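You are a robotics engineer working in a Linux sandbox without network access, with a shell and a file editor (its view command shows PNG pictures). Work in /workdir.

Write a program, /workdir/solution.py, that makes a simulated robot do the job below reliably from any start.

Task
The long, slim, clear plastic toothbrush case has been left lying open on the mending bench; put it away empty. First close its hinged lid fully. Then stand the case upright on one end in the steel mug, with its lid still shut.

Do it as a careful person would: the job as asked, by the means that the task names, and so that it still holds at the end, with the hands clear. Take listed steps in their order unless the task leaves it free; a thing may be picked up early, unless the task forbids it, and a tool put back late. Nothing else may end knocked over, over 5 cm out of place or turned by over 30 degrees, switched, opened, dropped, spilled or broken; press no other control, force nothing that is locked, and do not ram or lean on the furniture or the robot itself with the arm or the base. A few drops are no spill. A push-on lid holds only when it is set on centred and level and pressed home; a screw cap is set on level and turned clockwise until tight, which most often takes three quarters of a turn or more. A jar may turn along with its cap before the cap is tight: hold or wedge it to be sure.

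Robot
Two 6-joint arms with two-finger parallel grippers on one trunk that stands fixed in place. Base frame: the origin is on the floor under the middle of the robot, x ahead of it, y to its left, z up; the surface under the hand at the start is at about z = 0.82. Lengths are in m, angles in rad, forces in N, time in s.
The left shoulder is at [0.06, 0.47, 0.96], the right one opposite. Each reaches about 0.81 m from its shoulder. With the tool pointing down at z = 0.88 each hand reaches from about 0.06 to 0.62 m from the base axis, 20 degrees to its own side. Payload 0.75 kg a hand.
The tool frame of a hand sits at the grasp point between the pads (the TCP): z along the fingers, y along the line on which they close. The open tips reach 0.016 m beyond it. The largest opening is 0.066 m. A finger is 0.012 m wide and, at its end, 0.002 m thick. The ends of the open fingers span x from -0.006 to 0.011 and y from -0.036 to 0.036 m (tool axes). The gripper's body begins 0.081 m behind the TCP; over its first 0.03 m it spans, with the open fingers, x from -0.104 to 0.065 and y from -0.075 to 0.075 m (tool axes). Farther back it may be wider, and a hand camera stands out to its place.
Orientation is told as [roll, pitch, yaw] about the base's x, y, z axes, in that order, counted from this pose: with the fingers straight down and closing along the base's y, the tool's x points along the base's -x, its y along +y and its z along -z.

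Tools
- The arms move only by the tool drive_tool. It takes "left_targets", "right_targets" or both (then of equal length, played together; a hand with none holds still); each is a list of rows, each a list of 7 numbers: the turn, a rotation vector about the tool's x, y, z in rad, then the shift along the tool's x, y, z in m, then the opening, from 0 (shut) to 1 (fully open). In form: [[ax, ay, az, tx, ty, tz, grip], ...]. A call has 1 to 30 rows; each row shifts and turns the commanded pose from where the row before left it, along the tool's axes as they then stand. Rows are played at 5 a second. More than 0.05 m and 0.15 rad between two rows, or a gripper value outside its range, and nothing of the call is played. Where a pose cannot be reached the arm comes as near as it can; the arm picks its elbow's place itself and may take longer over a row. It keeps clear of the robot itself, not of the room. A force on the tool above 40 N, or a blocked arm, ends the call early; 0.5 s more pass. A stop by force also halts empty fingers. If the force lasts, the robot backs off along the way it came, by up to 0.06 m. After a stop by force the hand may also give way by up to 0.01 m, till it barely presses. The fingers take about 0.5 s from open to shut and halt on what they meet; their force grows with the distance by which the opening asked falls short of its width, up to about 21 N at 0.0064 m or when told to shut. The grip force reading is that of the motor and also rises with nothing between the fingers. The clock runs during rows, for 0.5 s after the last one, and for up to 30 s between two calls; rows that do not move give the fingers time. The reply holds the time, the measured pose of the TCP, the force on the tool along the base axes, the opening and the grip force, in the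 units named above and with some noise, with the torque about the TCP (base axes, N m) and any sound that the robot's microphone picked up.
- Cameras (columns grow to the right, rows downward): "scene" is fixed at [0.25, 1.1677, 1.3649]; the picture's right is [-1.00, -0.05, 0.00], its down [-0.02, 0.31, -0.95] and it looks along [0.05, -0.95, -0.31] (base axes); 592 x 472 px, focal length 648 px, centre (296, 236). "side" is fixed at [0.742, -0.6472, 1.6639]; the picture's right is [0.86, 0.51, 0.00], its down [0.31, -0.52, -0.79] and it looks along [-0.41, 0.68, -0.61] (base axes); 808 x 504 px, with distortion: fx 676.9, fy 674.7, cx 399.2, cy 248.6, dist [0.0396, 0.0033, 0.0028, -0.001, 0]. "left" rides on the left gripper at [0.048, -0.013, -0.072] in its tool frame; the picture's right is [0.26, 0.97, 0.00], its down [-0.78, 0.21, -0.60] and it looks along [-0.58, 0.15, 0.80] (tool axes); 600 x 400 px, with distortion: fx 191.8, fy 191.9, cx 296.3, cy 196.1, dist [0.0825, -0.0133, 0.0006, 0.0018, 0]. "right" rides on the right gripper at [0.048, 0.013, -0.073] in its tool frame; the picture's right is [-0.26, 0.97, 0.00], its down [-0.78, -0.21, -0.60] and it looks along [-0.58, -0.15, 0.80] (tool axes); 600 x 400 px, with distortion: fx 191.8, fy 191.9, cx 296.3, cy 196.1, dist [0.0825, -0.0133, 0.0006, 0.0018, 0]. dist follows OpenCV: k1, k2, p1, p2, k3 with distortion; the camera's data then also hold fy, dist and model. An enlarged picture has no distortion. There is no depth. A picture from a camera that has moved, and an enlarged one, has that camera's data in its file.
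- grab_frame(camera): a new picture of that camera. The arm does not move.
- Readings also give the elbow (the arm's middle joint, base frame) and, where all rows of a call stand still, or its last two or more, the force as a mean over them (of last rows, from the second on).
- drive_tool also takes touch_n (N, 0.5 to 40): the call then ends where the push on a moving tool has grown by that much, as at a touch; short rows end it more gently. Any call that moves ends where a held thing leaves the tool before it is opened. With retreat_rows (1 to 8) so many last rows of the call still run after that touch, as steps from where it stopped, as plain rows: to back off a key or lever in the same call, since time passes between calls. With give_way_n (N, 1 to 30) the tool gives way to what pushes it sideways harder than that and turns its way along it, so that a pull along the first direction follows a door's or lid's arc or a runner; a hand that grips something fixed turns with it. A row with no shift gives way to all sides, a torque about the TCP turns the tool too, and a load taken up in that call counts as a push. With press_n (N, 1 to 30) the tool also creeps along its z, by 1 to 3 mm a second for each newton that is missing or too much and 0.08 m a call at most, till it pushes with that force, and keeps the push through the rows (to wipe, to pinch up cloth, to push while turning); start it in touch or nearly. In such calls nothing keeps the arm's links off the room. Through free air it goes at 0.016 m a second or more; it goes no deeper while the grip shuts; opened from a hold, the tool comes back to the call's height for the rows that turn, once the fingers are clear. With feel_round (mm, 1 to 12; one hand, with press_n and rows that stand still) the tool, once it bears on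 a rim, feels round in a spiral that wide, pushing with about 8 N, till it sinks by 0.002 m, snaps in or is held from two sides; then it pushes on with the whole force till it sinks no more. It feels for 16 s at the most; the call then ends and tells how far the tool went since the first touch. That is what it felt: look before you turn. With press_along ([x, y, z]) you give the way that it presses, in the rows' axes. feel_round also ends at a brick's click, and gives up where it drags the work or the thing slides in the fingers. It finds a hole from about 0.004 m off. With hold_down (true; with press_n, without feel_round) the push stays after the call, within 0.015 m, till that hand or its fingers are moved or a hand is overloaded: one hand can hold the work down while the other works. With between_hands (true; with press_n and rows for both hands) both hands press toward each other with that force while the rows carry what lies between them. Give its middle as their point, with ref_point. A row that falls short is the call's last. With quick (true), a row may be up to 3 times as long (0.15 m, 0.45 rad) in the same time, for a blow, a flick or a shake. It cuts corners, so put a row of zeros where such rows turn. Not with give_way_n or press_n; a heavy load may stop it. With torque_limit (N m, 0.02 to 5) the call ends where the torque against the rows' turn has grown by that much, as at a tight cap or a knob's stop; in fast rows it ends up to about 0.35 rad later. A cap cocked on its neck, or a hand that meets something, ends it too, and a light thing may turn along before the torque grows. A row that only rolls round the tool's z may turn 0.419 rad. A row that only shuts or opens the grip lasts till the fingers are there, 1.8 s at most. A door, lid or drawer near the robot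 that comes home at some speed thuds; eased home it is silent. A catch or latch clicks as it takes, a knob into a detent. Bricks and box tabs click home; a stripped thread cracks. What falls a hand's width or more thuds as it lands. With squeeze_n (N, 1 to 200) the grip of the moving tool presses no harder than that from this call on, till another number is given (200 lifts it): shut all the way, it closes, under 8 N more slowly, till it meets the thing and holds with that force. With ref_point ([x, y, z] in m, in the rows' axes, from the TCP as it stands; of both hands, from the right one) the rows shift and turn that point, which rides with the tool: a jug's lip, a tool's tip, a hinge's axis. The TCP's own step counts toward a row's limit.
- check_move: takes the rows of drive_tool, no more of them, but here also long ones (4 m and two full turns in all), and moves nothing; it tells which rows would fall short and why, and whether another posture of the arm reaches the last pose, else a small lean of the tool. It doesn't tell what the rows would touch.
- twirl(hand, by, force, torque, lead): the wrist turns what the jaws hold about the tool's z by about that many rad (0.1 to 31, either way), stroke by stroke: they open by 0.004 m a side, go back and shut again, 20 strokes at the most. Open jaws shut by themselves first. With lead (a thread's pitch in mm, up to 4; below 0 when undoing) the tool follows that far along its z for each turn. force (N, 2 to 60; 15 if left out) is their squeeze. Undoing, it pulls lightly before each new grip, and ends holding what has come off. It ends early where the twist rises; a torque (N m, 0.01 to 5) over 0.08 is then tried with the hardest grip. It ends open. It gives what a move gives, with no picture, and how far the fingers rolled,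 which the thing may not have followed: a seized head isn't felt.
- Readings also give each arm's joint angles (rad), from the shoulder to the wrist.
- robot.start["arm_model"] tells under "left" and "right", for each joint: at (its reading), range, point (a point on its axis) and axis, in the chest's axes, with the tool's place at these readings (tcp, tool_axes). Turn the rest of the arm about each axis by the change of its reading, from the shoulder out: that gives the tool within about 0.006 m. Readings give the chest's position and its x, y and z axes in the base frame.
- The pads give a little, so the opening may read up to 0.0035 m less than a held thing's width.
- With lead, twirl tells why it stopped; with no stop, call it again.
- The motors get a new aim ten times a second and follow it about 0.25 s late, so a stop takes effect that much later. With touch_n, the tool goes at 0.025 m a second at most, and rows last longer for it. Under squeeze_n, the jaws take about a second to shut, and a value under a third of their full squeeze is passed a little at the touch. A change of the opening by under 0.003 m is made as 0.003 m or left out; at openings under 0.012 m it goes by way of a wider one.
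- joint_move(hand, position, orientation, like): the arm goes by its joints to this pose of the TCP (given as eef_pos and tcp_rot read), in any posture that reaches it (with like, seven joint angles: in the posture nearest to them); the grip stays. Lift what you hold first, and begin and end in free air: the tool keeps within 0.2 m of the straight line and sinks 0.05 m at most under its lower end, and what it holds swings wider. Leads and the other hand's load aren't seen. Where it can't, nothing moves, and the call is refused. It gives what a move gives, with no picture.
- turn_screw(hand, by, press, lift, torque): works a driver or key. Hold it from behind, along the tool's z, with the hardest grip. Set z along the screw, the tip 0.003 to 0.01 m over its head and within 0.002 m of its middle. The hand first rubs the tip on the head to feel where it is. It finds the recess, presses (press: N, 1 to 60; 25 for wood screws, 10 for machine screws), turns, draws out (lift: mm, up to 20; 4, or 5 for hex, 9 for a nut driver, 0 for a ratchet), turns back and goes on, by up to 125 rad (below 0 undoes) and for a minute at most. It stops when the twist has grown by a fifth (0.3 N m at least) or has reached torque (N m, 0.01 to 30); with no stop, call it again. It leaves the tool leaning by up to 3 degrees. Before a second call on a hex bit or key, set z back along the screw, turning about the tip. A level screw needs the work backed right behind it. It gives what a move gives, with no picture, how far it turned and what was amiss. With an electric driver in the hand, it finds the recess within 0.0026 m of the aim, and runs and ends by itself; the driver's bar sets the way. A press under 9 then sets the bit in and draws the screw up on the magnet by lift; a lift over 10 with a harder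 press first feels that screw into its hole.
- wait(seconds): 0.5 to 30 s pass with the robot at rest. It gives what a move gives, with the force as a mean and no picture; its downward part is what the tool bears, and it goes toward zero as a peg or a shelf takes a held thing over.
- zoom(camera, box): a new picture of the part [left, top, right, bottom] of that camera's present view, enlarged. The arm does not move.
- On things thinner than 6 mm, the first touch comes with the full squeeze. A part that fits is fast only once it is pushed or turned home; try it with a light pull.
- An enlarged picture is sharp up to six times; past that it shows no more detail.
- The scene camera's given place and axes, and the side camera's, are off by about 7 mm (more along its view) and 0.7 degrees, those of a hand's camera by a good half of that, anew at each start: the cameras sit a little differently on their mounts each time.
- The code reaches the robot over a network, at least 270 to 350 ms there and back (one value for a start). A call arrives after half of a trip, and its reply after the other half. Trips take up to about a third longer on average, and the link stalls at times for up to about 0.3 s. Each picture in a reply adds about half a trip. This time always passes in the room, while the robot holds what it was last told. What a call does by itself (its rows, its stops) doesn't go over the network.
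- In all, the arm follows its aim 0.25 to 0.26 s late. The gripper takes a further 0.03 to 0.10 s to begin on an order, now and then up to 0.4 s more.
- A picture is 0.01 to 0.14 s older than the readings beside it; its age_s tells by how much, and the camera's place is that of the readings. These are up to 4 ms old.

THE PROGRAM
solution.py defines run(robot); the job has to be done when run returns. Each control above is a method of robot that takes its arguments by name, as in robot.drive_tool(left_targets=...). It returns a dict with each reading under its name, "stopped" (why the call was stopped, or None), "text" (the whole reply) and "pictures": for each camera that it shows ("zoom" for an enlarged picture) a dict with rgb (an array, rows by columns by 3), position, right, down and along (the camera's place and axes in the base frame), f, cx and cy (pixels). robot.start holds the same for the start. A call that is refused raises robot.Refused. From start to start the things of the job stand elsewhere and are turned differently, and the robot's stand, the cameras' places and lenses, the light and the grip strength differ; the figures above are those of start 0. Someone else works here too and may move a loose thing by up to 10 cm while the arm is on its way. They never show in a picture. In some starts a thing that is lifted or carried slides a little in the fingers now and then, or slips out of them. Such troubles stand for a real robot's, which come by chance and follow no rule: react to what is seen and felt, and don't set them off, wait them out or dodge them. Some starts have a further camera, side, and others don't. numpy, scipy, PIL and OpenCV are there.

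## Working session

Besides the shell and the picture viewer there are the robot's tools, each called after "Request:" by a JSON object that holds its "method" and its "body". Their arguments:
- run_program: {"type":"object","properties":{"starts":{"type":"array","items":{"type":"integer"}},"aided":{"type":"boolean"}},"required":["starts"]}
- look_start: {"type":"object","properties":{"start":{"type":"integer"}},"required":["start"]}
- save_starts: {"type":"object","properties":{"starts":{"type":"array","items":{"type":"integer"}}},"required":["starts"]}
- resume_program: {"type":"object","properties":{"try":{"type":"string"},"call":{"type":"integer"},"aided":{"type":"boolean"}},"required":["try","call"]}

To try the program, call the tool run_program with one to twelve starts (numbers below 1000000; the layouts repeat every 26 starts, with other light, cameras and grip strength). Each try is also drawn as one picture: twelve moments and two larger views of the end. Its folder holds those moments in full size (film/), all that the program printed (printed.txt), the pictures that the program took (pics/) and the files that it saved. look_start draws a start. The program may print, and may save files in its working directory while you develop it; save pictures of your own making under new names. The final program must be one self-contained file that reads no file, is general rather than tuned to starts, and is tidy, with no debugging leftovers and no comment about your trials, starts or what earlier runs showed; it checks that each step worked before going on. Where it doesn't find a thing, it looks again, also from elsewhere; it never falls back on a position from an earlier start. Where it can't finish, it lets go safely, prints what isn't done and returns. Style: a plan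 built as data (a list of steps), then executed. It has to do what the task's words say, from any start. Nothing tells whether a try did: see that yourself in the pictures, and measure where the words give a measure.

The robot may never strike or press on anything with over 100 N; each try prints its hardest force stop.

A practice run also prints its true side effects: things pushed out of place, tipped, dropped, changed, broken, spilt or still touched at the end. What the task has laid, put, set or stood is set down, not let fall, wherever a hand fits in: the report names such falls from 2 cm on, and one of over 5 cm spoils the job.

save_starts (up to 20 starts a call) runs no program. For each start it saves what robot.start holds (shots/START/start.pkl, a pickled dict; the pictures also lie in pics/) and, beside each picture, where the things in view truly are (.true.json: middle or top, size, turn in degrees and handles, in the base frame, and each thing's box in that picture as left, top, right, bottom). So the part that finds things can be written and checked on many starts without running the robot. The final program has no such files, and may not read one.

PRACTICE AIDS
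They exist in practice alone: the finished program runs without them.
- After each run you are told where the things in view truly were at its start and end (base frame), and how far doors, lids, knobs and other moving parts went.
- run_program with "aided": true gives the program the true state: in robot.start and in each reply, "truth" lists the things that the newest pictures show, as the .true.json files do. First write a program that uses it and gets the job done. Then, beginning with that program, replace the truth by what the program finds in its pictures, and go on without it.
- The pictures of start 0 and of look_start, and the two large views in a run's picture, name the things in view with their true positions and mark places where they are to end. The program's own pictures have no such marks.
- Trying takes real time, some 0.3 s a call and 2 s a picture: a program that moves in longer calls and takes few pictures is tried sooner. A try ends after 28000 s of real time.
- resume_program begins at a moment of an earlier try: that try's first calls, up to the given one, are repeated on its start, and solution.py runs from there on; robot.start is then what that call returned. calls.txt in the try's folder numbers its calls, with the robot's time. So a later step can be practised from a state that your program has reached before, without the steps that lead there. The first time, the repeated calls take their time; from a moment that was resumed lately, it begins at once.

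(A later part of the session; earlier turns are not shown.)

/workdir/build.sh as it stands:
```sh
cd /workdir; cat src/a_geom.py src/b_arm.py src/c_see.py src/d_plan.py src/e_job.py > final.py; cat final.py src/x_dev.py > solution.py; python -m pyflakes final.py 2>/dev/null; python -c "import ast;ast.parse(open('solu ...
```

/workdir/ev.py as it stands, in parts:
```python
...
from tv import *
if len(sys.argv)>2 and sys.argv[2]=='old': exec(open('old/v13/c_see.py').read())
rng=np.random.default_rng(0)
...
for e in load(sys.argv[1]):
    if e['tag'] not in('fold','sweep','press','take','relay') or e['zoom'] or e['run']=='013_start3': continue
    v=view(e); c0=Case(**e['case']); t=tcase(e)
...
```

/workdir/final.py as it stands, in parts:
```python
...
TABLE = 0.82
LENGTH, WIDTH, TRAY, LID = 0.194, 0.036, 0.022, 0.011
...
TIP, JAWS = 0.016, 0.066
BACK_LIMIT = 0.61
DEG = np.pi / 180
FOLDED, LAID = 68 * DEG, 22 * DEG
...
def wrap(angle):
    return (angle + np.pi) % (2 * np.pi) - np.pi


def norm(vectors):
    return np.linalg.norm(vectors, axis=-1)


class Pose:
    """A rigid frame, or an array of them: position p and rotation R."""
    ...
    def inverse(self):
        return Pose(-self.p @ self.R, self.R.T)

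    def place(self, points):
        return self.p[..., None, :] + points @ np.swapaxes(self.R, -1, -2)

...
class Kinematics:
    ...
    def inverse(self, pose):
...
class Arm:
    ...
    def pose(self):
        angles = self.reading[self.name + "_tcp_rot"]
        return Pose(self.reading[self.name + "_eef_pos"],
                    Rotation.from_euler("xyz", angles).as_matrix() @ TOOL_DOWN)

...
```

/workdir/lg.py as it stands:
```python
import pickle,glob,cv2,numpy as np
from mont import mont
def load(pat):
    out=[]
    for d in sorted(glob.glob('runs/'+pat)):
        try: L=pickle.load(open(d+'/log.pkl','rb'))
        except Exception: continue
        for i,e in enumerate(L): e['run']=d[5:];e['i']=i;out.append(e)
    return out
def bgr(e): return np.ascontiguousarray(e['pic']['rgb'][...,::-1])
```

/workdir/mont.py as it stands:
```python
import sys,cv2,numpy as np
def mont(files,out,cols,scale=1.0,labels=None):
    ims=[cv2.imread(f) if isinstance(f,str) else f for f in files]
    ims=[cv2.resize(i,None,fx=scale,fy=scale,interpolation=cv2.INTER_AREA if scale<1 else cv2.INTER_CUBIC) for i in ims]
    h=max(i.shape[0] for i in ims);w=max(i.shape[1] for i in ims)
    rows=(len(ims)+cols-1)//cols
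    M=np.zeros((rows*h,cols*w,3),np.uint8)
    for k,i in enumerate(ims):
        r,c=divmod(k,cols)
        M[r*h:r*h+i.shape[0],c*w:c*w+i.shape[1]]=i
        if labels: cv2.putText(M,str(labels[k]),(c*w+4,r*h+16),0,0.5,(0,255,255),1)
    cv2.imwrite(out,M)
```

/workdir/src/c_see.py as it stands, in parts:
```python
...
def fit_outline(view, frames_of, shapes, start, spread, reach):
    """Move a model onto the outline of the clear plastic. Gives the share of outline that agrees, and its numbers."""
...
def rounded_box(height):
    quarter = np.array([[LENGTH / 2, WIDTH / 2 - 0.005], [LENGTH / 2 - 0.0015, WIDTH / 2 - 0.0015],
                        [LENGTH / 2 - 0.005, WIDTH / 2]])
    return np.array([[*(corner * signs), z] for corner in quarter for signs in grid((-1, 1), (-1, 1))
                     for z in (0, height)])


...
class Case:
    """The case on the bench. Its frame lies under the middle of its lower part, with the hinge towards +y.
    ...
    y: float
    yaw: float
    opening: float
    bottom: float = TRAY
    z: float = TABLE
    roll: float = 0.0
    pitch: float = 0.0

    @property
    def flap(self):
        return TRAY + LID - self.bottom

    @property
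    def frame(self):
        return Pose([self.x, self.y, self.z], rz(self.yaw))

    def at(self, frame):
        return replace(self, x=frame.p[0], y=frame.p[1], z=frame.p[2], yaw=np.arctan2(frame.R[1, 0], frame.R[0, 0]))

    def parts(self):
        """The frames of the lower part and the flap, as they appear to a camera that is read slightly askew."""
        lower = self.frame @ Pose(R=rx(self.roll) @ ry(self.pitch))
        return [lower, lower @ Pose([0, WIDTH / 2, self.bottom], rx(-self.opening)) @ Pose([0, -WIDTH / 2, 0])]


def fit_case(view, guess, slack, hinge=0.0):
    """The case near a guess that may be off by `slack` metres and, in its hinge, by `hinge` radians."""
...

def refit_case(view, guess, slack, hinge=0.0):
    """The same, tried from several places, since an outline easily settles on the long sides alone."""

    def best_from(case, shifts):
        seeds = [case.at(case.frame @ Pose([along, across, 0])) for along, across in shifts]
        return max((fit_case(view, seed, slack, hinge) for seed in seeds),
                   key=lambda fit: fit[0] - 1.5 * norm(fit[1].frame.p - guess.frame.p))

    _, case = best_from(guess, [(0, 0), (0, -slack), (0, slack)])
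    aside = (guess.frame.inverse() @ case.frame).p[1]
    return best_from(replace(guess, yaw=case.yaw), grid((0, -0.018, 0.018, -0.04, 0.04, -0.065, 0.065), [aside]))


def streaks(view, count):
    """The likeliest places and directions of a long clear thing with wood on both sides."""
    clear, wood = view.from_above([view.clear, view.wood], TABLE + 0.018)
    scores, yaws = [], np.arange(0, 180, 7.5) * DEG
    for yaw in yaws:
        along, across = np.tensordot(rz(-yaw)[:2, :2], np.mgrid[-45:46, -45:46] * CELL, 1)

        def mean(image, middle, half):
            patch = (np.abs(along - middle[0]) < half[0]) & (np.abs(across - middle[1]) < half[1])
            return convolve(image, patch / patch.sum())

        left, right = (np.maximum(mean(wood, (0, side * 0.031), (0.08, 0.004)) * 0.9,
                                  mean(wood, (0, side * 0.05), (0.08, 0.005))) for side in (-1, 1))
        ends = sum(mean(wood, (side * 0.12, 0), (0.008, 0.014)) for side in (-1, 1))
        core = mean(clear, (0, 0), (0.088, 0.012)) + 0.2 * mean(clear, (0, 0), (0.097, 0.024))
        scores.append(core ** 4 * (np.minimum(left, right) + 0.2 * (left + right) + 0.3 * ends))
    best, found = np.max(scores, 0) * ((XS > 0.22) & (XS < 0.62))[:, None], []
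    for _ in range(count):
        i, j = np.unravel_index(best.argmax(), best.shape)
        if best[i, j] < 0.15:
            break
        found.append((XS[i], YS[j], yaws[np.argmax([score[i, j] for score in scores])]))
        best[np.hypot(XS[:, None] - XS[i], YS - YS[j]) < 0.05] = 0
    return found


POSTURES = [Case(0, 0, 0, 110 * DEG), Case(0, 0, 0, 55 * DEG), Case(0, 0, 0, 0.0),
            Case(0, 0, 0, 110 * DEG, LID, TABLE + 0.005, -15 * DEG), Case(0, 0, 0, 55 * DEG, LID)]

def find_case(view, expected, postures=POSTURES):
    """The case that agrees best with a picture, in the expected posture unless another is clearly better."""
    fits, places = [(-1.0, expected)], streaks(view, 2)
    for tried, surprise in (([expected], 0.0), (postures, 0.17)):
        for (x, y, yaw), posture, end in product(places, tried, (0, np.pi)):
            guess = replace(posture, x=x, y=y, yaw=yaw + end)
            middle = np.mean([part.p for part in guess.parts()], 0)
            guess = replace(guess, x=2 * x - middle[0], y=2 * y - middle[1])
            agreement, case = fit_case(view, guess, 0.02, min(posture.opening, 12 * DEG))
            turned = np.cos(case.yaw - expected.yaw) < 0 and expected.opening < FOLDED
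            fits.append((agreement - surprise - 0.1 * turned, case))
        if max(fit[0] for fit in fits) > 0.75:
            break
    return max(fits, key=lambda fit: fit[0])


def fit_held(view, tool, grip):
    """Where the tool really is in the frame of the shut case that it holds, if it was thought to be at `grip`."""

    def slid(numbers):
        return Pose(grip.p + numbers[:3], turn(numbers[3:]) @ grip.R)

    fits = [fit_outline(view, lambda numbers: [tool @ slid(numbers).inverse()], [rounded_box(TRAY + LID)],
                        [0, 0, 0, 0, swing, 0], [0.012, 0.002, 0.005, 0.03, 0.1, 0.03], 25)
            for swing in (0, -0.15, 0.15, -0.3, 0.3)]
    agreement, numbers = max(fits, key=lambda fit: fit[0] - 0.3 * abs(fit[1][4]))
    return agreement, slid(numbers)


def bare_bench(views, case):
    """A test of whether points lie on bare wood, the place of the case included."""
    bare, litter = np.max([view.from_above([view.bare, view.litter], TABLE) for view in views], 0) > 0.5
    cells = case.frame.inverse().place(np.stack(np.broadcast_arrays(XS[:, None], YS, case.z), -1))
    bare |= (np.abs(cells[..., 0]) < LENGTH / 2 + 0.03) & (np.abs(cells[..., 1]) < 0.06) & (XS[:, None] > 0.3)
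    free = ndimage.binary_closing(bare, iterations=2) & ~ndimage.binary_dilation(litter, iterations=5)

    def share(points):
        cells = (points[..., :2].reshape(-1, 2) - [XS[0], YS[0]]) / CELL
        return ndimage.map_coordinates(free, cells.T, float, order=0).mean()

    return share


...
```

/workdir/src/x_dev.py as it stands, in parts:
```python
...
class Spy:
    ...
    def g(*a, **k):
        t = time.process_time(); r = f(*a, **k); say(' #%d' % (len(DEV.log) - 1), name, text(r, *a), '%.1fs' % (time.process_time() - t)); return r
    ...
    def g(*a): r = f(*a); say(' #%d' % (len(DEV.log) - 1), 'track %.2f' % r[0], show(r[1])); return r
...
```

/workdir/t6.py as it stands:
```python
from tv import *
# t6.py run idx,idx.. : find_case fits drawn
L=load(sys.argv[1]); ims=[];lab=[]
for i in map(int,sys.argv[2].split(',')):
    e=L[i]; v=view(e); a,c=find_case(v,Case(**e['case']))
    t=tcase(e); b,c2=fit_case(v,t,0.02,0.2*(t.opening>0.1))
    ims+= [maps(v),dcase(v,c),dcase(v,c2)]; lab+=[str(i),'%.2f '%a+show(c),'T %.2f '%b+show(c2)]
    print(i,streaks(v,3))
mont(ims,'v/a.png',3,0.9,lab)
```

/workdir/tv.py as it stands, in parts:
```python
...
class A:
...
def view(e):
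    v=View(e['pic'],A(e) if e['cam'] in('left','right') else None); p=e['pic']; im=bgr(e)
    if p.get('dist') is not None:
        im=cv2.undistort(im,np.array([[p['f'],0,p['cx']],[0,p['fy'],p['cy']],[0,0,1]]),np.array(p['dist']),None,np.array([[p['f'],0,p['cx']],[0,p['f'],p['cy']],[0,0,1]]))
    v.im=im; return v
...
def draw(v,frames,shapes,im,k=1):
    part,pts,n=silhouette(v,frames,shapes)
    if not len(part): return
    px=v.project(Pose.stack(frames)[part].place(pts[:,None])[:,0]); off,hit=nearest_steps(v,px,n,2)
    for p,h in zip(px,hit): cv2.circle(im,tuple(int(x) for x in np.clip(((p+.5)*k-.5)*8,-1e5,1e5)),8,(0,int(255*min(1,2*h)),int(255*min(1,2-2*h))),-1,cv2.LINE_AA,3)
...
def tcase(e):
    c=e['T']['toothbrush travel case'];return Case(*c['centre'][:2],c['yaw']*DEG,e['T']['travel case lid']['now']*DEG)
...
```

View /workdir/v/a.png

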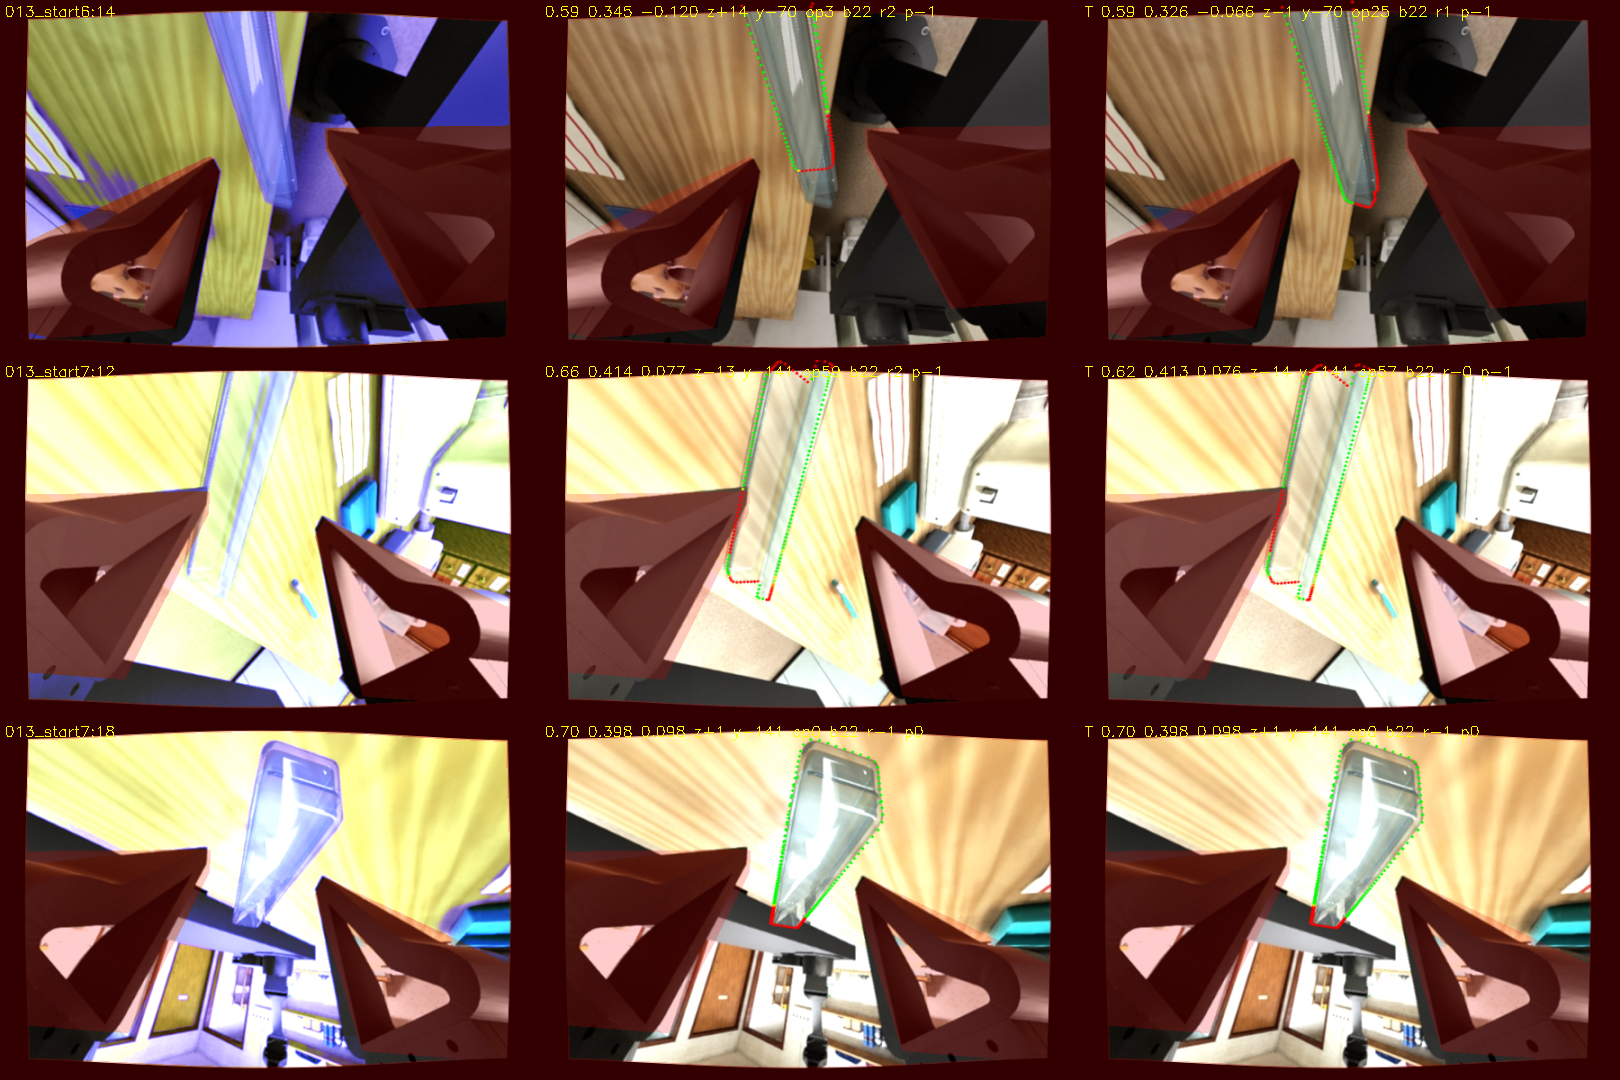

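```bash
cd /workdir; python - <<'E'
s=open('src/c_see.py').read()
a=s.index('def refit_case'); b=s.index('def streaks')
s=s[:a]+'''def refit_case(view, guess, slack, hinge=0.0):
    """The same, tried from several places, since an outline easily settles on the long sides alone."""

    def best_of(seeds):
        return max((fit_case(view, seed, slack, hinge) for seed in seeds),
                   key=lambda fit: fit[0] - 2.5 * norm(fit[1].frame.p - guess.frame.p))

    _, case = best_of([guess.shifted(0, aside) for aside in (0, -slack, slack)]
                      + [replace(guess, opening=guess.opening + 1.5 * hinge)])
    along = (case.frame.inverse() @ guess.frame).p[0]
    case = replace(guess, x=case.x, y=case.y, yaw=case.yaw, opening=case.opening)
    return best_of(case.shifted(along + shift, 0) for shift in (0, -0.018, 0.018, -0.04, 0.04))


'''+s[b:]
s=s.replace('''    def parts(self):''','''    def shifted(self, along, aside):
        return self.at(self.frame @ Pose([along, aside, 0]))

    def parts(self):''')
a=s.index('def find_case'); b=s.index('def fit_held')
s=s[:a]+'''def find_case(view, expected, postures=POSTURES):
    """The case that agrees best with a picture, in the expected posture unless another is clearly better."""

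    def fit(guess, fitter):
        agreement, case = fitter(view, guess, 0.02, min(guess.opening, 12 * DEG))
        turned = np.cos(case.yaw - expected.yaw) < 0 and expected.opening < FOLDED
        return agreement - 0.1 * turned, case, guess

    def guesses(posture):
        for (x, y, yaw), end in product(places, (0, np.pi)):
            guess = replace(posture, x=x, y=y, yaw=yaw + end)
            middle = np.mean([part.p for part in guess.parts()], 0)
            yield replace(guess, x=2 * x - middle[0], y=2 * y - middle[1])

    def polished(guesses):
        fits = sorted((fit(guess, fit_case) for guess in guesses), key=lambda fit: -fit[0])
        return [fit(replace(guess, x=case.x, y=case.y, yaw=case.yaw), refit_case)[:2] for _, case, guess in fits[:2]]

    places = streaks(view, 3)
    fits = polished([expected, *guesses(expected)])
    if max(fit[0] for fit in fits) < 0.75:
        others = polished(chain.from_iterable(map(guesses, postures)))
        fits += [(agreement - 0.17, case) for agreement, case in others if agreement > 0.68]
    return max(fits, key=lambda fit: fit[0])


'''+s[b:]
open('src/c_see.py','w').write(s)
E
cat > ev2.py <<'E'
import sys
from tv import *
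if len(sys.argv)>3: exec(open('old/v13/c_see.py').read())
rng=np.random.default_rng(0)
for e in load(sys.argv[1]):
    if e['tag']!=sys.argv[2] or e['zoom']: continue
    v=view(e); c0=Case(**e['case']); t=tcase(e)
    if e['run']=='013_start3': c0=replace(c0,bottom=TRAY,opening=110*DEG if e['i']<20 else 55*DEG,roll=0,z=TABLE)
    t0=time.time(); a,c=find_case(v,c0); d=(t.frame.inverse()@c.frame).p*1000
    print(e['run'],e['i'],e['cam'],'%.2f'%a,'d %.0f %.0f z%.0f'%tuple(d),'yaw %.0f op %.0f/%.0f b%d'%(wrap(c.yaw-t.yaw)/DEG,c.opening/DEG,t.opening/DEG,c.bottom*1000),'guess off %.0f'%(1000*norm(c0.frame.p-t.frame.p)),'%.1fs'%(time.time()-t0))
E
(python ev.py '01[23]_*' | sed 's/np.float64//g;s/array//' > v/o.txt &  python ev2.py '01[23]_*' locate > v/n.txt; wait); cat v/o.txt v/n.txt
```

```text
181 good pct [0.308 0.557 0.608 0.698 0.839 0.941]
[((0.31), '013_start7', 10), ((0.51), '013_start6', 14), ((0.53), '013_start6', 15), ((0.55), '013_start6', 16), ((0.56), '013_start10', 12), ((0.56), '012_start0', 18), ((0.58), '013_start5', 19), ((0.6), '013_start10', 11)]
conv 87 loss>0.15 0 dist pct [ 0.363  4.456 44.567]
61
bad
((0.86), '013_start1', 22, ([-60.,  -0.,  -2.]))
((0.83), '013_start6', 18, ([26., -0., -4.]))
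((0.74), '012_start2', 12, ([-34.,   0.,   1.]))
((0.71), '013_start6', 14, ([91., -0.,  2.]))
((0.67), '013_start7', 18, ([-69.,  -0.,   0.]))
((0.67), '013_start8', 20, ([-69.,   3.,  -0.]))
((0.66), '013_start6', 20, ([34.,  1., -4.]))
((0.62), '013_start8', 22, ([-45.,   4.,   2.]))
((0.58), '012_start2', 8, ([47.,  1.,  3.]))
((0.58), '013_start7', 6, ([64.,  2.,  5.]))
012_start0 4 left 1.00 d 5 6 z-3 yaw -5 op 112/110 b22 guess off 29 2.2s
012_start12 4 left 0.99 d 3 4 z3 yaw -0 op 109/110 b22 guess off 17 2.5s
012_start2 4 right 0.75 d -5 3 z-4 yaw 2 op 111/110 b22 guess off 21 2.4s
012_start9 4 right 0.58 d 8 27 z-3 yaw 178 op 128/110 b22 guess off 38 4.0s
012_start9 7 right 0.97 d -4 -4 z-2 yaw -2 op 112/110 b22 guess off 49 2.4s
012_start9 8 right 0.80 d -4 -6 z-3 yaw -2 op 111/110 b22 guess off 6 2.3s
013_start1 4 right 0.99 d -7 -3 z-8 yaw -1 op 111/110 b22 guess off 16 2.3s
013_start1 18 right 0.97 d -7 -2 z-6 yaw 179 op 0/-0 b22 guess off 10 2.4s
013_start1 61 right 0.94 d -7 -6 z-6 yaw 178 op 0/-0 b22 guess off 15 2.4s
013_start1 101 right 0.96 d -5 -7 z-7 yaw 178 op 0/-0 b22 guess off 36 2.4s
013_start1 139 right 0.96 d -4 -7 z-7 yaw 179 op 0/0 b22 guess off 36 2.4s
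013_start10 4 right 0.99 d 5 -3 z-0 yaw -0 op 112/110 b22 guess off 10 2.3s
013_start10 7 right 0.91 d 2 -4 z1 yaw 1 op 113/110 b22 guess off 58 2.3s
013_start10 8 right 0.84 d 7 -3 z2 yaw 1 op 110/110 b22 guess off 5 2.7s
013_start3 4 right 0.84 d 7 -2 z-7 yaw 2 op 111/110 b22 guess off 19 2.8s
013_start3 5 right 0.39 d 214 3 z14 yaw 144 op 90/110 b22 guess off 38 4.3s
013_start3 10 right 0.68 d 283 -119 z-36 yaw 74 op 137/110 b22 guess off 65 4.5s
013_start3 15 right 0.88 d 4 -2 z-7 yaw 2 op 111/110 b22 guess off 9 2.9s
013_start3 21 right 0.43 d 11 -27 z-3 yaw 17 op 65/71 b22 guess off 60 5.1s
013_start3 26 right 0.32 d 315 -64 z2 yaw 70 op 55/71 b22 guess off 54 4.3s
013_start3 34 right 0.30 d 302 -88 z3 yaw 71 op 73/71 b22 guess off 79 4.5s
013_start3 47 right 0.70 d -2 -2 z-3 yaw 2 op 71/71 b22 guess off 11 4.9s
013_start3 48 right 0.82 d -0 -2 z-3 yaw 2 op 70/71 b22 guess off 42 2.8s
013_start3 49 right 0.83 d -3 -3 z-2 yaw 2 op 69/71 b22 guess off 43 2.8s
013_start3 50 right 0.83 d -2 -3 z-2 yaw 2 op 70/71 b22 guess off 42 2.8s
013_start3 51 right 0.82 d -1 -3 z-3 yaw 2 op 69/71 b22 guess off 44 2.8s
013_start3 52 right 0.82 d -1 -3 z-3 yaw 2 op 70/71 b22 guess off 42 2.8s
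013_start3 53 right 0.84 d -2 -3 z-3 yaw 2 op 70/71 b22 guess off 43 2.8s
013_start3 54 right 0.84 d -1 -3 z-3 yaw 2 op 69/71 b22 guess off 44 2.7s
013_start3 55 right 0.84 d -2 -3 z-2 yaw 2 op 69/71 b22 guess off 43 2.8s
013_start4 4 right 0.91 d 4 -7 z-5 yaw 4 op 113/110 b22 guess off 14 2.8s
013_start4 53 right 0.79 d -10 -5 z8 yaw -177 op 0/-0 b22 guess off 25 2.9s
013_start5 4 left 0.96 d -6 10 z-4 yaw 2 op 107/110 b22 guess off 37 3.0s
013_start5 5 left 0.98 d -0 8 z-7 yaw 2 op 109/110 b22 guess off 13 3.1s
013_start6 4 right 0.85 d 9 15 z6 yaw 2 op 111/110 b22 guess off 7 2.8s
013_start6 11 right 0.64 d -1 7 z-1 yaw 2 op 46/68 b22 guess off 22 4.9s
013_start7 4 right 0.90 d 7 2 z2 yaw 3 op 106/110 b22 guess off 9 2.9s
013_start7 11 right 0.90 d 3 2 z-2 yaw 2 op 56/53 b22 guess off 6 3.0s
013_start7 19 left 0.97 d -4 -8 z-1 yaw -1 op 0/-0 b22 guess off 9 3.0s
013_start8 4 right 0.89 d -5 3 z-3 yaw 3 op 104/110 b22 guess off 22 2.9s
013_start8 11 right 1.00 d -7 4 z-6 yaw 4 op 51/53 b22 guess off 69 2.9s
013_start8 12 right 0.99 d -6 1 z-5 yaw 4 op 54/53 b22 guess off 13 2.9s
```

```bash
cd /workdir; python t6.py 012_start9 4; cp v/a.png v/b.png; python t6.py 013_start6 11 ; python -c "
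from mont import mont
mont(['v/b.png','v/a.png'],'v/a.png',1)"
```

```text
4 [(np.float64(0.42900000000000027), np.float64(-0.2049999999999994), np.float64(0.2617993877991494)), (np.float64(0.5100000000000003), np.float64(-0.16899999999999937), np.float64(0.9162978572970231)), (np.float64(0.6150000000000004), np.float64(-0.16899999999999937), np.float64(3.0106929596902186))]
11 [(np.float64(0.3330000000000002), np.float64(-0.06099999999999928), np.float64(1.9634954084936207)), (np.float64(0.5850000000000004), np.float64(-0.003999999999999226), np.float64(0.9162978572970231)), (np.float64(0.3540000000000002), np.float64(-0.10899999999999932), np.float64(1.8325957145940461))]
```

View /workdir/v/a.png

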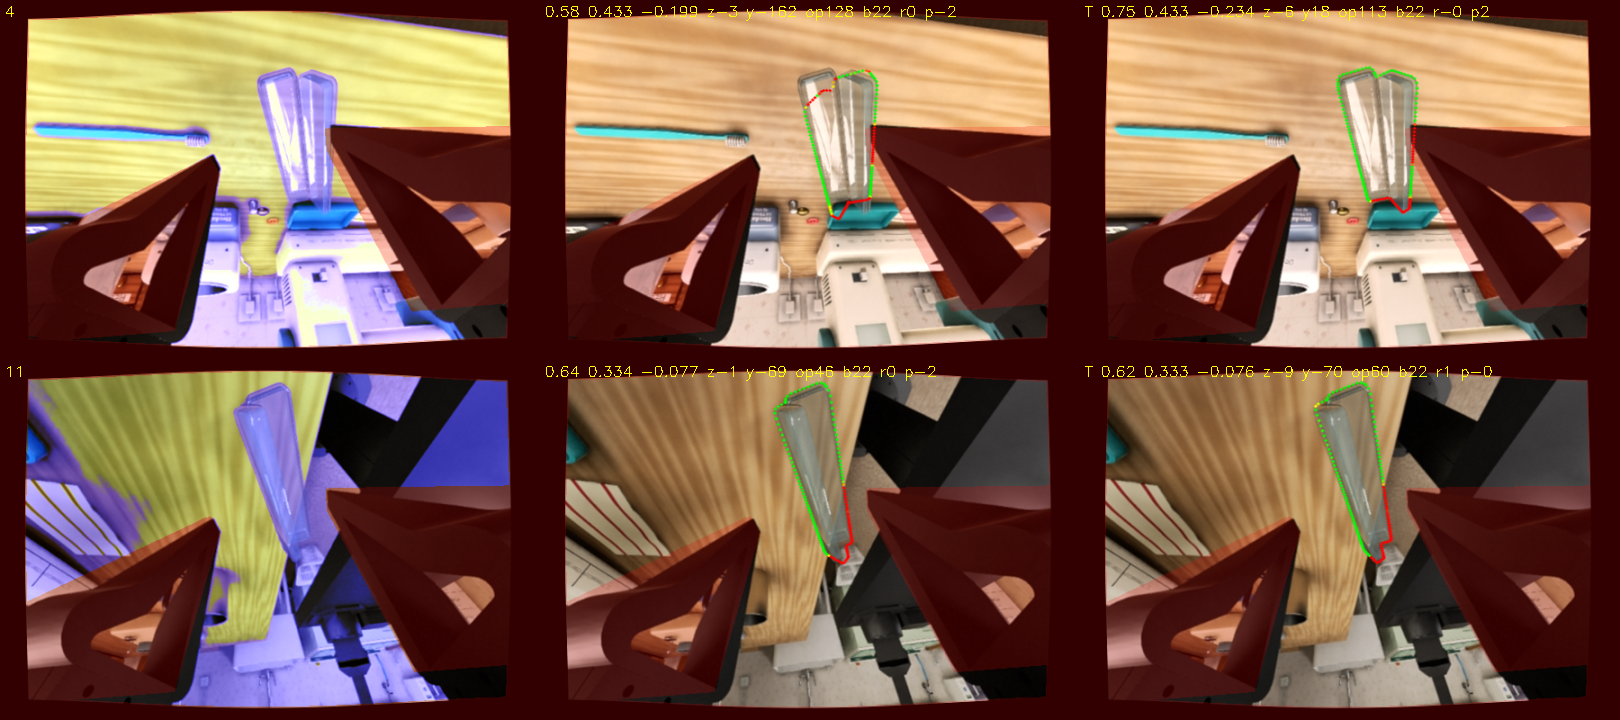

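```bash
cd /workdir; python - <<'E'
s=open('src/c_see.py').read()
a=s.index('def find_case'); b=s.index('def fit_held')
s=s[:a]+'''def find_case(view, expected, postures=POSTURES):
    """The case that agrees best with a picture, in the expected posture unless another is clearly better."""

    def fit(fitter, guess):
        agreement, case = fitter(view, guess, 0.02, min(guess.opening, 12 * DEG))
        turned = np.cos(case.yaw - expected.yaw) < 0 and expected.opening < FOLDED
        return agreement - 0.1 * turned - (case.x > BACK_LIMIT), case, guess

    def polished(postures, places, count):
        guesses = [posture.centred(x, y, yaw + end) for posture, (x, y, yaw), end in product(postures, places, (0, np.pi))]
        fits = sorted((fit(fit_case, guess) for guess in guesses), key=lambda fit: -fit[0])[:count]
        return [fit(refit_case, replace(guess, x=case.x, y=case.y, yaw=case.yaw))[:2] for _, case, guess in fits]

    places = streaks(view, 2)
    nearby = [(*expected.shifted(0, aside).middle, expected.yaw) for aside in np.arange(-3, 4) * 0.025]
    fits = polished([expected], places + nearby * (expected.x > 0), 4)
    agreement, case = max(fits, key=lambda fit: fit[0], default=(-1.0, expected))
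    if agreement < 0.75:
        others = polished(postures, places + [(*case.middle, case.yaw)], 3)
        fits += [(agreement - 0.17, case) for agreement, case in others if agreement > 0.68]
    return max(fits, key=lambda fit: fit[0], default=(-1.0, expected))


'''+s[b:]
s=s.replace('''    def at(self, frame):''','''    @property
    def middle(self):
        return np.mean([part.p[:2] for part in self.parts()], 0)

    def centred(self, x, y, yaw):
        turned = replace(self, x=0.0, y=0.0, yaw=yaw)
        return replace(turned, x=x - turned.middle[0], y=y - turned.middle[1])

    def at(self, frame):''')
open('src/c_see.py','w').write(s)
E
(python ev2.py '01[23]_*' locate > v/n.txt &  python ev2.py '01[23]_start[024-9]*' survey > v/o.txt; wait); grep -v 'start3 5[0-9]' v/n.txt | cut -c5-; cut -c5- v/o.txt
```

```text
start0 0 scene 0.96 d -31 2 z-2 yaw -1 op 111/110 b22 guess off 388 2.6s
start0 1 right 0.99 d 17 5 z-6 yaw 2 op 114/110 b22 guess off 388 2.8s
start0 2 left 0.99 d -2 -15 z-23 yaw -7 op 113/110 b22 guess off 388 3.0s
start0 3 side 0.98 d 19 16 z-19 yaw -1 op 105/110 b22 guess off 388 3.3s
start2 0 scene 0.94 d 43 30 z-10 yaw -1 op 107/110 b22 guess off 448 3.1s
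start2 1 right 0.87 d -20 14 z-12 yaw 1 op 114/110 b22 guess off 448 2.8s
start2 2 left 0.42 d 60 52 z-9 yaw -137 op 135/110 b22 guess off 448 4.5s
start2 3 side 0.74 d -2 1 z0 yaw 0 op 97/110 b22 guess off 448 5.7s
start9 0 scene 0.75 d -1 11 z16 yaw 0 op 114/110 b22 guess off 490 3.3s
start9 1 right 0.80 d -3 -15 z-6 yaw -2 op 111/110 b22 guess off 490 2.8s
start9 2 left 0.90 d -111 -507 z-0 yaw -33 op 157/110 b22 guess off 490 2.9s
start9 3 side 0.97 d -39 -23 z-27 yaw -1 op 114/110 b22 guess off 490 3.0s
start4 0 scene 0.98 d 40 -34 z-23 yaw 4 op 112/110 b22 guess off 366 3.4s
start4 1 right 0.96 d -8 -8 z3 yaw 2 op 113/110 b22 guess off 366 3.0s
start4 2 left 0.98 d -13 8 z-32 yaw -3 op 109/110 b22 guess off 366 3.0s
start4 3 side 0.99 d -8 11 z-8 yaw 0 op 109/110 b22 guess off 366 3.3sTraceback (most recent call last):
  File "/workdir/ev2.py", line 9, in <module>
    t0=time.time(); a,c=find_case(v,c0); d=(t.frame.inverse()@c.frame).p*1000
                        ~~~~~~~~~^^^^^^
  File "<string>", line 458, in find_case
TypeError: can't multiply sequence by non-int of type 'numpy.bool'
Traceback (most recent call last):
  File "/workdir/ev2.py", line 9, in <module>
    t0=time.time(); a,c=find_case(v,c0); d=(t.frame.inverse()@c.frame).p*1000
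                        ~~~~~~~~~^^^^^^
  File "<string>", line 458, in find_case
TypeError: can't multiply sequence by non-int of type 'numpy.bool'
```

```bash
cd /workdir; python - <<'E'
s=open('src/c_see.py').read()
s=s.replace("places + nearby * (expected.x > 0), 4)","places + nearby, 4)")
s=s.replace("key=lambda fit: fit[0], default=(-1.0, expected))","key=lambda fit: fit[0])")
s=s.replace("return agreement - 0.1 * turned - (case.x > BACK_LIMIT), case, guess","possible = 0.2 < case.x < BACK_LIMIT and case.opening < 135 * DEG\n        return agreement - 0.1 * turned - (not possible), case, guess")
open('src/c_see.py','w').write(s)
E
(python ev2.py '01[23]_*' locate > v/n.txt &  python ev2.py '01[23]_start[25-9]*' survey > v/o.txt; wait); grep -v 'start3 5[0-9]' v/n.txt | cut -c5-; cut -c5- v/o.txt
```

```text
start0 4 left 1.00 d 5 6 z-4 yaw -5 op 112/110 b22 guess off 29 4.0s
start12 4 left 0.99 d 3 4 z3 yaw -0 op 109/110 b22 guess off 17 4.2s
start2 4 right 0.75 d -5 3 z-4 yaw 2 op 111/110 b22 guess off 21 4.1s
start9 4 right 0.76 d -3 -6 z-6 yaw -2 op 114/110 b22 guess off 38 4.0s
start9 7 right 0.97 d -4 -4 z-2 yaw -2 op 112/110 b22 guess off 49 4.0s
start9 8 right 0.80 d -4 -6 z-3 yaw -2 op 111/110 b22 guess off 6 4.0s
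start1 4 right 0.99 d -7 -3 z-8 yaw -1 op 111/110 b22 guess off 16 4.0s
start1 18 right 0.97 d -7 -2 z-6 yaw 179 op 0/-0 b22 guess off 10 4.0s
start1 61 right 0.94 d -7 -6 z-6 yaw 178 op 0/-0 b22 guess off 15 3.9s
start1 101 right 0.96 d -5 -7 z-7 yaw 178 op 0/-0 b22 guess off 36 4.1s
start1 139 right 0.96 d -4 -7 z-7 yaw 179 op 0/0 b22 guess off 36 4.0s
start10 4 right 0.99 d 5 -3 z0 yaw -0 op 112/110 b22 guess off 10 4.0s
start10 7 right 0.91 d 2 -4 z1 yaw 1 op 113/110 b22 guess off 58 3.8s
start10 8 right 0.84 d 7 -3 z2 yaw 1 op 110/110 b22 guess off 5 3.8s
start3 4 right 0.84 d 7 -2 z-7 yaw 2 op 111/110 b22 guess off 19 4.2s
start3 5 right 0.84 d 9 -1 z-6 yaw 2 op 111/110 b22 guess off 38 4.1s
start3 10 right 0.99 d -2 -1 z-4 yaw 1 op 102/110 b22 guess off 65 4.0s
start3 15 right 0.88 d 4 -2 z-7 yaw 2 op 111/110 b22 guess off 9 4.1s
start3 21 right 0.43 d 10 -26 z-2 yaw 17 op 63/71 b22 guess off 60 6.0s
start3 26 right 0.79 d -2 -4 z-5 yaw 2 op 71/71 b22 guess off 54 3.6s
start3 34 right 0.94 d -4 -4 z-2 yaw 2 op 70/71 b22 guess off 79 4.0s
start3 47 right 0.70 d -2 -2 z-3 yaw 2 op 71/71 b22 guess off 11 6.9s
start3 48 right 0.82 d -0 -2 z-3 yaw 2 op 70/71 b22 guess off 42 4.2s
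start3 49 right 0.83 d -3 -3 z-2 yaw 2 op 69/71 b22 guess off 43 4.2s
start4 4 right 0.91 d 4 -7 z-5 yaw 4 op 113/110 b22 guess off 14 4.1s
start4 53 right 0.79 d -10 -5 z8 yaw -177 op 0/-0 b22 guess off 25 4.2s
start5 4 left 0.96 d -6 10 z-4 yaw 2 op 107/110 b22 guess off 37 4.2s
start5 5 left 0.98 d -0 8 z-7 yaw 2 op 109/110 b22 guess off 13 4.2s
start6 4 right 0.85 d 9 15 z6 yaw 2 op 111/110 b22 guess off 7 3.9s
start6 11 right 0.64 d -1 7 z-1 yaw 2 op 46/68 b22 guess off 22 6.8s
start7 4 right 0.90 d 6 1 z2 yaw 3 op 108/110 b22 guess off 9 4.1s
start7 11 right 0.90 d 3 2 z-2 yaw 2 op 55/53 b22 guess off 6 4.2s
start7 19 left 0.97 d -4 -8 z-1 yaw -1 op 0/-0 b22 guess off 9 4.2s
start8 4 right 0.89 d -5 3 z-3 yaw 3 op 104/110 b22 guess off 22 3.7s
start8 11 right 1.00 d -7 4 z-6 yaw 4 op 51/53 b22 guess off 69 3.3s
start8 12 right 0.99 d -6 1 z-5 yaw 4 op 54/53 b22 guess off 13 3.3s
start2 0 scene 0.94 d 43 30 z-10 yaw -1 op 107/110 b22 guess off 448 3.2s
start2 1 right 0.87 d -20 14 z-12 yaw 1 op 114/110 b22 guess off 448 2.8s
start2 2 left 0.42 d 60 52 z-9 yaw -137 op 135/110 b22 guess off 448 4.5s
start2 3 side 0.74 d -2 1 z0 yaw 0 op 97/110 b22 guess off 448 5.5s
start9 0 scene 0.75 d -1 11 z16 yaw 0 op 114/110 b22 guess off 490 3.4s
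start9 1 right 0.80 d -3 -15 z-6 yaw -2 op 111/110 b22 guess off 490 3.0s
start9 2 left 0.86 d 30 -36 z-13 yaw -2 op 128/110 b22 guess off 490 3.1s
start9 3 side 0.97 d -39 -23 z-27 yaw -1 op 114/110 b22 guess off 490 3.0s
start5 0 scene 0.82 d 36 -13 z-17 yaw -1 op 114/110 b22 guess off 431 3.7s
start5 1 right 0.99 d -19 -21 z7 yaw -6 op 119/110 b22 guess off 431 2.9s
start5 2 left 0.99 d -9 37 z-11 yaw 1 op 103/110 b22 guess off 431 2.8s
start5 3 side 0.99 d 13 21 z-21 yaw -1 op 100/110 b22 guess off 431 3.2s
start6 0 scene 0.73 d 6 -10 z10 yaw 1 op 88/110 b11 guess off 445 5.6s
start6 1 right -0.23 d 40 711 z7 yaw 95 op 106/110 b22 guess off 445 4.2s
start6 2 left 0.69 d -3 -5 z-26 yaw 1 op 122/110 b22 guess off 445 4.3s
start6 3 side 0.99 d 2 -7 z-9 yaw 1 op 107/110 b22 guess off 445 3.5s
start7 0 scene 0.81 d 44 29 z-23 yaw 0 op 108/110 b22 guess off 430 3.4s
start7 1 right 0.93 d -2 6 z-14 yaw 1 op 111/110 b22 guess off 430 2.7s
start7 2 left 0.47 d 248 4 z-1 yaw 47 op 73/110 b22 guess off 430 4.9s
start7 3 side 0.82 d 3 10 z-6 yaw -1 op 85/110 b22 guess off 430 5.3s
start8 0 scene 0.73 d -5 25 z4 yaw 1 op 108/110 b22 guess off 535 4.4s
start8 1 right 0.99 d -21 -3 z-11 yaw 1 op 114/110 b22 guess off 535 2.3s
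start8 2 left 0.93 d -9 15 z-27 yaw -1 op 106/110 b22 guess off 535 2.7s
start8 3 side 0.85 d -9 17 z-15 yaw -1 op 95/110 b22 guess off 535 3.0s
```

```bash
cd /workdir; python - <<'E'
s=open('src/c_see.py').read()
a=s.index('    fits = [fit_outline(view, lambda numbers: [tool'); b=s.index('def bare_bench')
s=s[:a]+'''    fits = [fit_outline(view, lambda numbers: [tool @ slid(numbers).inverse()], [rounded_box(TRAY + LID)],
                        [along, 0, out, 0, swing, 0], [0.012, 0.002, 0.006, 0.03, 0.08, 0.03], 25)
            for along, out, swing in product((0, -0.025, 0.025), (0, 0.013, 0.026), (0, -0.15, 0.15, -0.3, 0.3))]
    agreement, numbers = max(fits, key=lambda fit: fit[0] - 0.4 * abs(fit[1][4]) - 3 * norm(fit[1][:3]))
    return agreement, slid(numbers)


'''+s[b:]
open('src/c_see.py','w').write(s)
E
cat > ev3.py <<'E'
from tv import *
ims=[];lab=[];last=None
for e in load(sys.argv[1]):
    if not(e['tag']=='erect' or e['tag']=='recheck' and e['cam'] in('left','right') and A(e).opening>0.02 and A(e).pose.p[2]<0.95): continue
    v=view(e); g=Pose(*e['grip']); tool=A(e).pose; im=v.im.copy(); im[~v.seen]=im[~v.seen]*0.8+[0,0,50]
    t=time.time();a,g2=fit_held(v,tool,g); draw(v,[tool@g2.inverse()],[rounded_box(.033)],im)
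    sw=Rotation.from_matrix(g2.R@g.R.T).as_rotvec()/DEG
    print(e['run'],e['i'],e['tag'],'%.2f'%a,'dp',np.round(1000*(g2.p-g.p)),'sw',np.round(sw),'end',np.round(1000*((g@g2.inverse()).place(np.array([[.097,0,.0165]]))[0]-[.097,0,.0165])),'tip',np.round(1000*(g2@Pose([0,0,TIP])).p),'%.1f'%(time.time()-t))
    if e['tag']=='recheck': ims.append(im[:300,100:500]); lab.append('%s %d %s %.2f'%(e['run'][4:],e['i'],e['tag'],a))
mont(ims[:12],'v/a.png',4,1,lab)
E
python ev3.py '01[23]_*'
```

```text
012_start0 19 erect 0.49 dp [-3. -1.  2.] sw [-1.  1.  1.] end [ 3. -3.  2.] tip [-33.  -1.  11.] 1.0
012_start0 20 erect 0.72 dp [1. 1. 1.] sw [-0.  1.  1.] end [-1. -4.  2.] tip [-29.   1.  10.] 1.0
012_start12 18 erect 0.80 dp [-10.  -4.  -0.] sw [ 0. -0. -1.] end [10.  6. -1.] tip [-39.  -4.   9.] 1.1
012_start2 20 erect 0.95 dp [-7.  0.  3.] sw [2. 2. 1.] end [ 8. -2.  2.] tip [-36.   1.  13.] 1.2
012_start9 22 erect 0.96 dp [-8. -3.  1.] sw [ 1. -0.  1.] end [ 8.  2. -2.] tip [-38.  -3.  10.] 1.0
013_start1 32 recheck 0.93 dp [ 1. -1. -1.] sw [1. 1. 0.] end [-0.  1.  2.] tip [-24.  -1.  25.] 1.2
013_start1 34 erect 0.91 dp [-6.  1.  3.] sw [1. 1. 0.] end [ 7. -1. -1.] tip [-31.   1.  29.] 1.0
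013_start1 43 erect 0.91 dp [ 2. -1.  1.] sw [-0.  3.  0.] end [-0.  1.  6.] tip [-30.  -0.  30.] 1.1
013_start1 52 erect 0.93 dp [ 0. -0.  0.] sw [0. 3. 0.] end [1. 0. 6.] tip [-30.  -1.  29.] 1.2
013_start1 74 recheck 0.75 dp [ 5. -1. -0.] sw [-0.  1.  0.] end [-4.  1.  3.] tip [-19.  -1.  27.] 1.2
013_start1 76 erect 0.89 dp [-5.  1.  6.] sw [0. 1. 0.] end [ 6. -1. -3.] tip [-29.   1.  33.] 1.1
013_start1 84 erect 0.88 dp [ 1. -1. -1.] sw [-0.  0. -0.] end [-0.  2.  1.] tip [-26.  -1.  33.] 1.1
013_start1 92 erect 0.87 dp [-0. -0.  0.] sw [ 0. -0.  0.] end [ 0. -0. -1.] tip [-26.  -1.  33.] 1.2
013_start1 113 recheck 0.81 dp [-2. -2. -1.] sw [ 0. -0.  1.] end [ 2. -0.  0.] tip [-25.  -1.  27.] 1.2
013_start1 115 erect 0.87 dp [-16.   0.   2.] sw [ 0. -3.  1.] end [ 14.  -3. -10.] tip [-39.   1.  30.] 1.2
013_start1 123 erect 0.87 dp [-3. -0.  1.] sw [-1.  5. -1.] end [ 5.  3. 12.] tip [-43.  -0.  30.] 1.2
013_start1 131 erect 0.88 dp [-2. -0.  0.] sw [-0.  2. -0.] end [2. 1. 6.] tip [-45.  -0.  29.] 1.2
013_start1 153 recheck 0.97 dp [-0. -1. -1.] sw [0. 1. 1.] end [ 1. -2.  3.] tip [-22.  -1.  28.] 1.2
013_start1 155 erect 0.89 dp [-13.   1.   3.] sw [ 0. -3.  1.] end [ 12.  -3. -11.] tip [-34.   1.  32.] 1.0
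013_start10 24 recheck 0.47 dp [-0.  2. -0.] sw [ 1. -0.  1.] end [ 0. -5. -0.] tip [-31.   3.   6.] 1.2
013_start10 27 erect 0.90 dp [-8.  2.  1.] sw [1. 0. 1.] end [ 8. -4. -0.] tip [-38.   2.   7.] 0.9
013_start4 20 recheck 0.86 dp [-1. -2. 29.] sw [-0.  1.  0.] end [  1.   1. -27.] tip [-31.  -2.  32.] 1.2
013_start4 22 erect 0.94 dp [-5. -2. 32.] sw [-0. -0.  1.] end [  5.   0. -33.] tip [-35.  -2.  35.] 0.9
013_start4 23 erect 0.91 dp [-7. -2. 33.] sw [-0. -0.  1.] end [  7.  -1. -33.] tip [-37.  -1.  37.] 1.1
013_start4 24 erect 0.84 dp [-12.  -2.  31.] sw [-0.  4.  0.] end [ 14.   1. -22.] tip [-43.  -2.  35.] 1.1
013_start4 33 erect 0.93 dp [-8. -3. 33.] sw [-0.  3.  0.] end [ 10.   3. -25.] tip [-40.  -3.  36.] 0.9
013_start4 34 erect 0.95 dp [-14.  -1.  32.] sw [-0.  2.  0.] end [ 15.   1. -26.] tip [-45.  -1.  35.] 1.1
013_start4 35 erect 0.95 dp [-19.  -1.  31.] sw [-1.  2.  0.] end [ 20.   2. -27.] tip [-50.  -2.  35.] 1.1
013_start4 43 erect 0.92 dp [-11.  -3.  33.] sw [-0. -2.  0.] end [ 10.   2. -37.] tip [-41.  -3.  36.] 0.8
013_start4 44 erect 0.84 dp [-11.  -2.  32.] sw [-0. -2.  0.] end [ 10.   1. -37.] tip [-41.  -2.  36.] 1.0
013_start4 45 erect 0.88 dp [-9. -1. 32.] sw [ 0. -2.  0.] end [  8.  -0. -36.] tip [-39.  -1.  36.] 1.0
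013_start4 60 recheck 0.75 dp [-1. -2. -0.] sw [-0.  1. -0.] end [1. 3. 1.] tip [-27.  -2.  14.] 1.2
013_start4 62 erect 0.94 dp [-6. -1.  2.] sw [ 0. -1.  0.] end [ 6.  1. -6.] tip [-32.  -1.  17.] 1.1
013_start5 22 recheck 0.60 dp [-1. -1. -1.] sw [ 1.  0. -1.] end [1. 4. 1.] tip [-31.  -1.   7.] 1.2
013_start5 24 erect 0.88 dp [-12.  -0.   3.] sw [ 0.  0. -1.] end [12.  4. -2.] tip [-42.  -0.  10.] 1.1
013_start6 24 recheck 0.50 dp [-1.  3. -0.] sw [ 0.  1. -3.] end [1. 3. 2.] tip [-30.   3.   9.] 1.2
013_start6 26 erect 0.63 dp [-13.   5.   1.] sw [ 1.  1. -2.] end [13.  1.  0.] tip [-42.   4.  10.] 1.0
013_start7 27 recheck 0.65 dp [-3.  0.  2.] sw [-0.  3. -0.] end [3. 0. 6.] tip [-32.   0.   9.] 1.2
013_start7 29 erect -0.68 dp [-17.   1.   6.] sw [0. 3. 1.] end [18. -2.  1.] tip [-46.   1.  12.] 1.1
013_start8 24 recheck 0.58 dp [-0. -1.  2.] sw [ 2. -2.  3.] end [-0. -6. -7.] tip [-29.  -1.  13.] 1.2
013_start8 27 erect 0.27 dp [-0. -0.  7.] sw [2. 3. 0.] end [ 1. -0. -0.] tip [-30.   0.  17.] 1.1
013_start8 28 erect 0.39 dp [0. 1. 2.] sw [ -0. -15.  -2.] end [ -7.   3. -35.] tip [-26.   1.  15.] 1.1
013_start8 29 erect 0.26 dp [-6.  3. 10.] sw [ 1.  3. -1.] end [ 7. -1. -1.] tip [-36.   3.  20.] 1.2
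```

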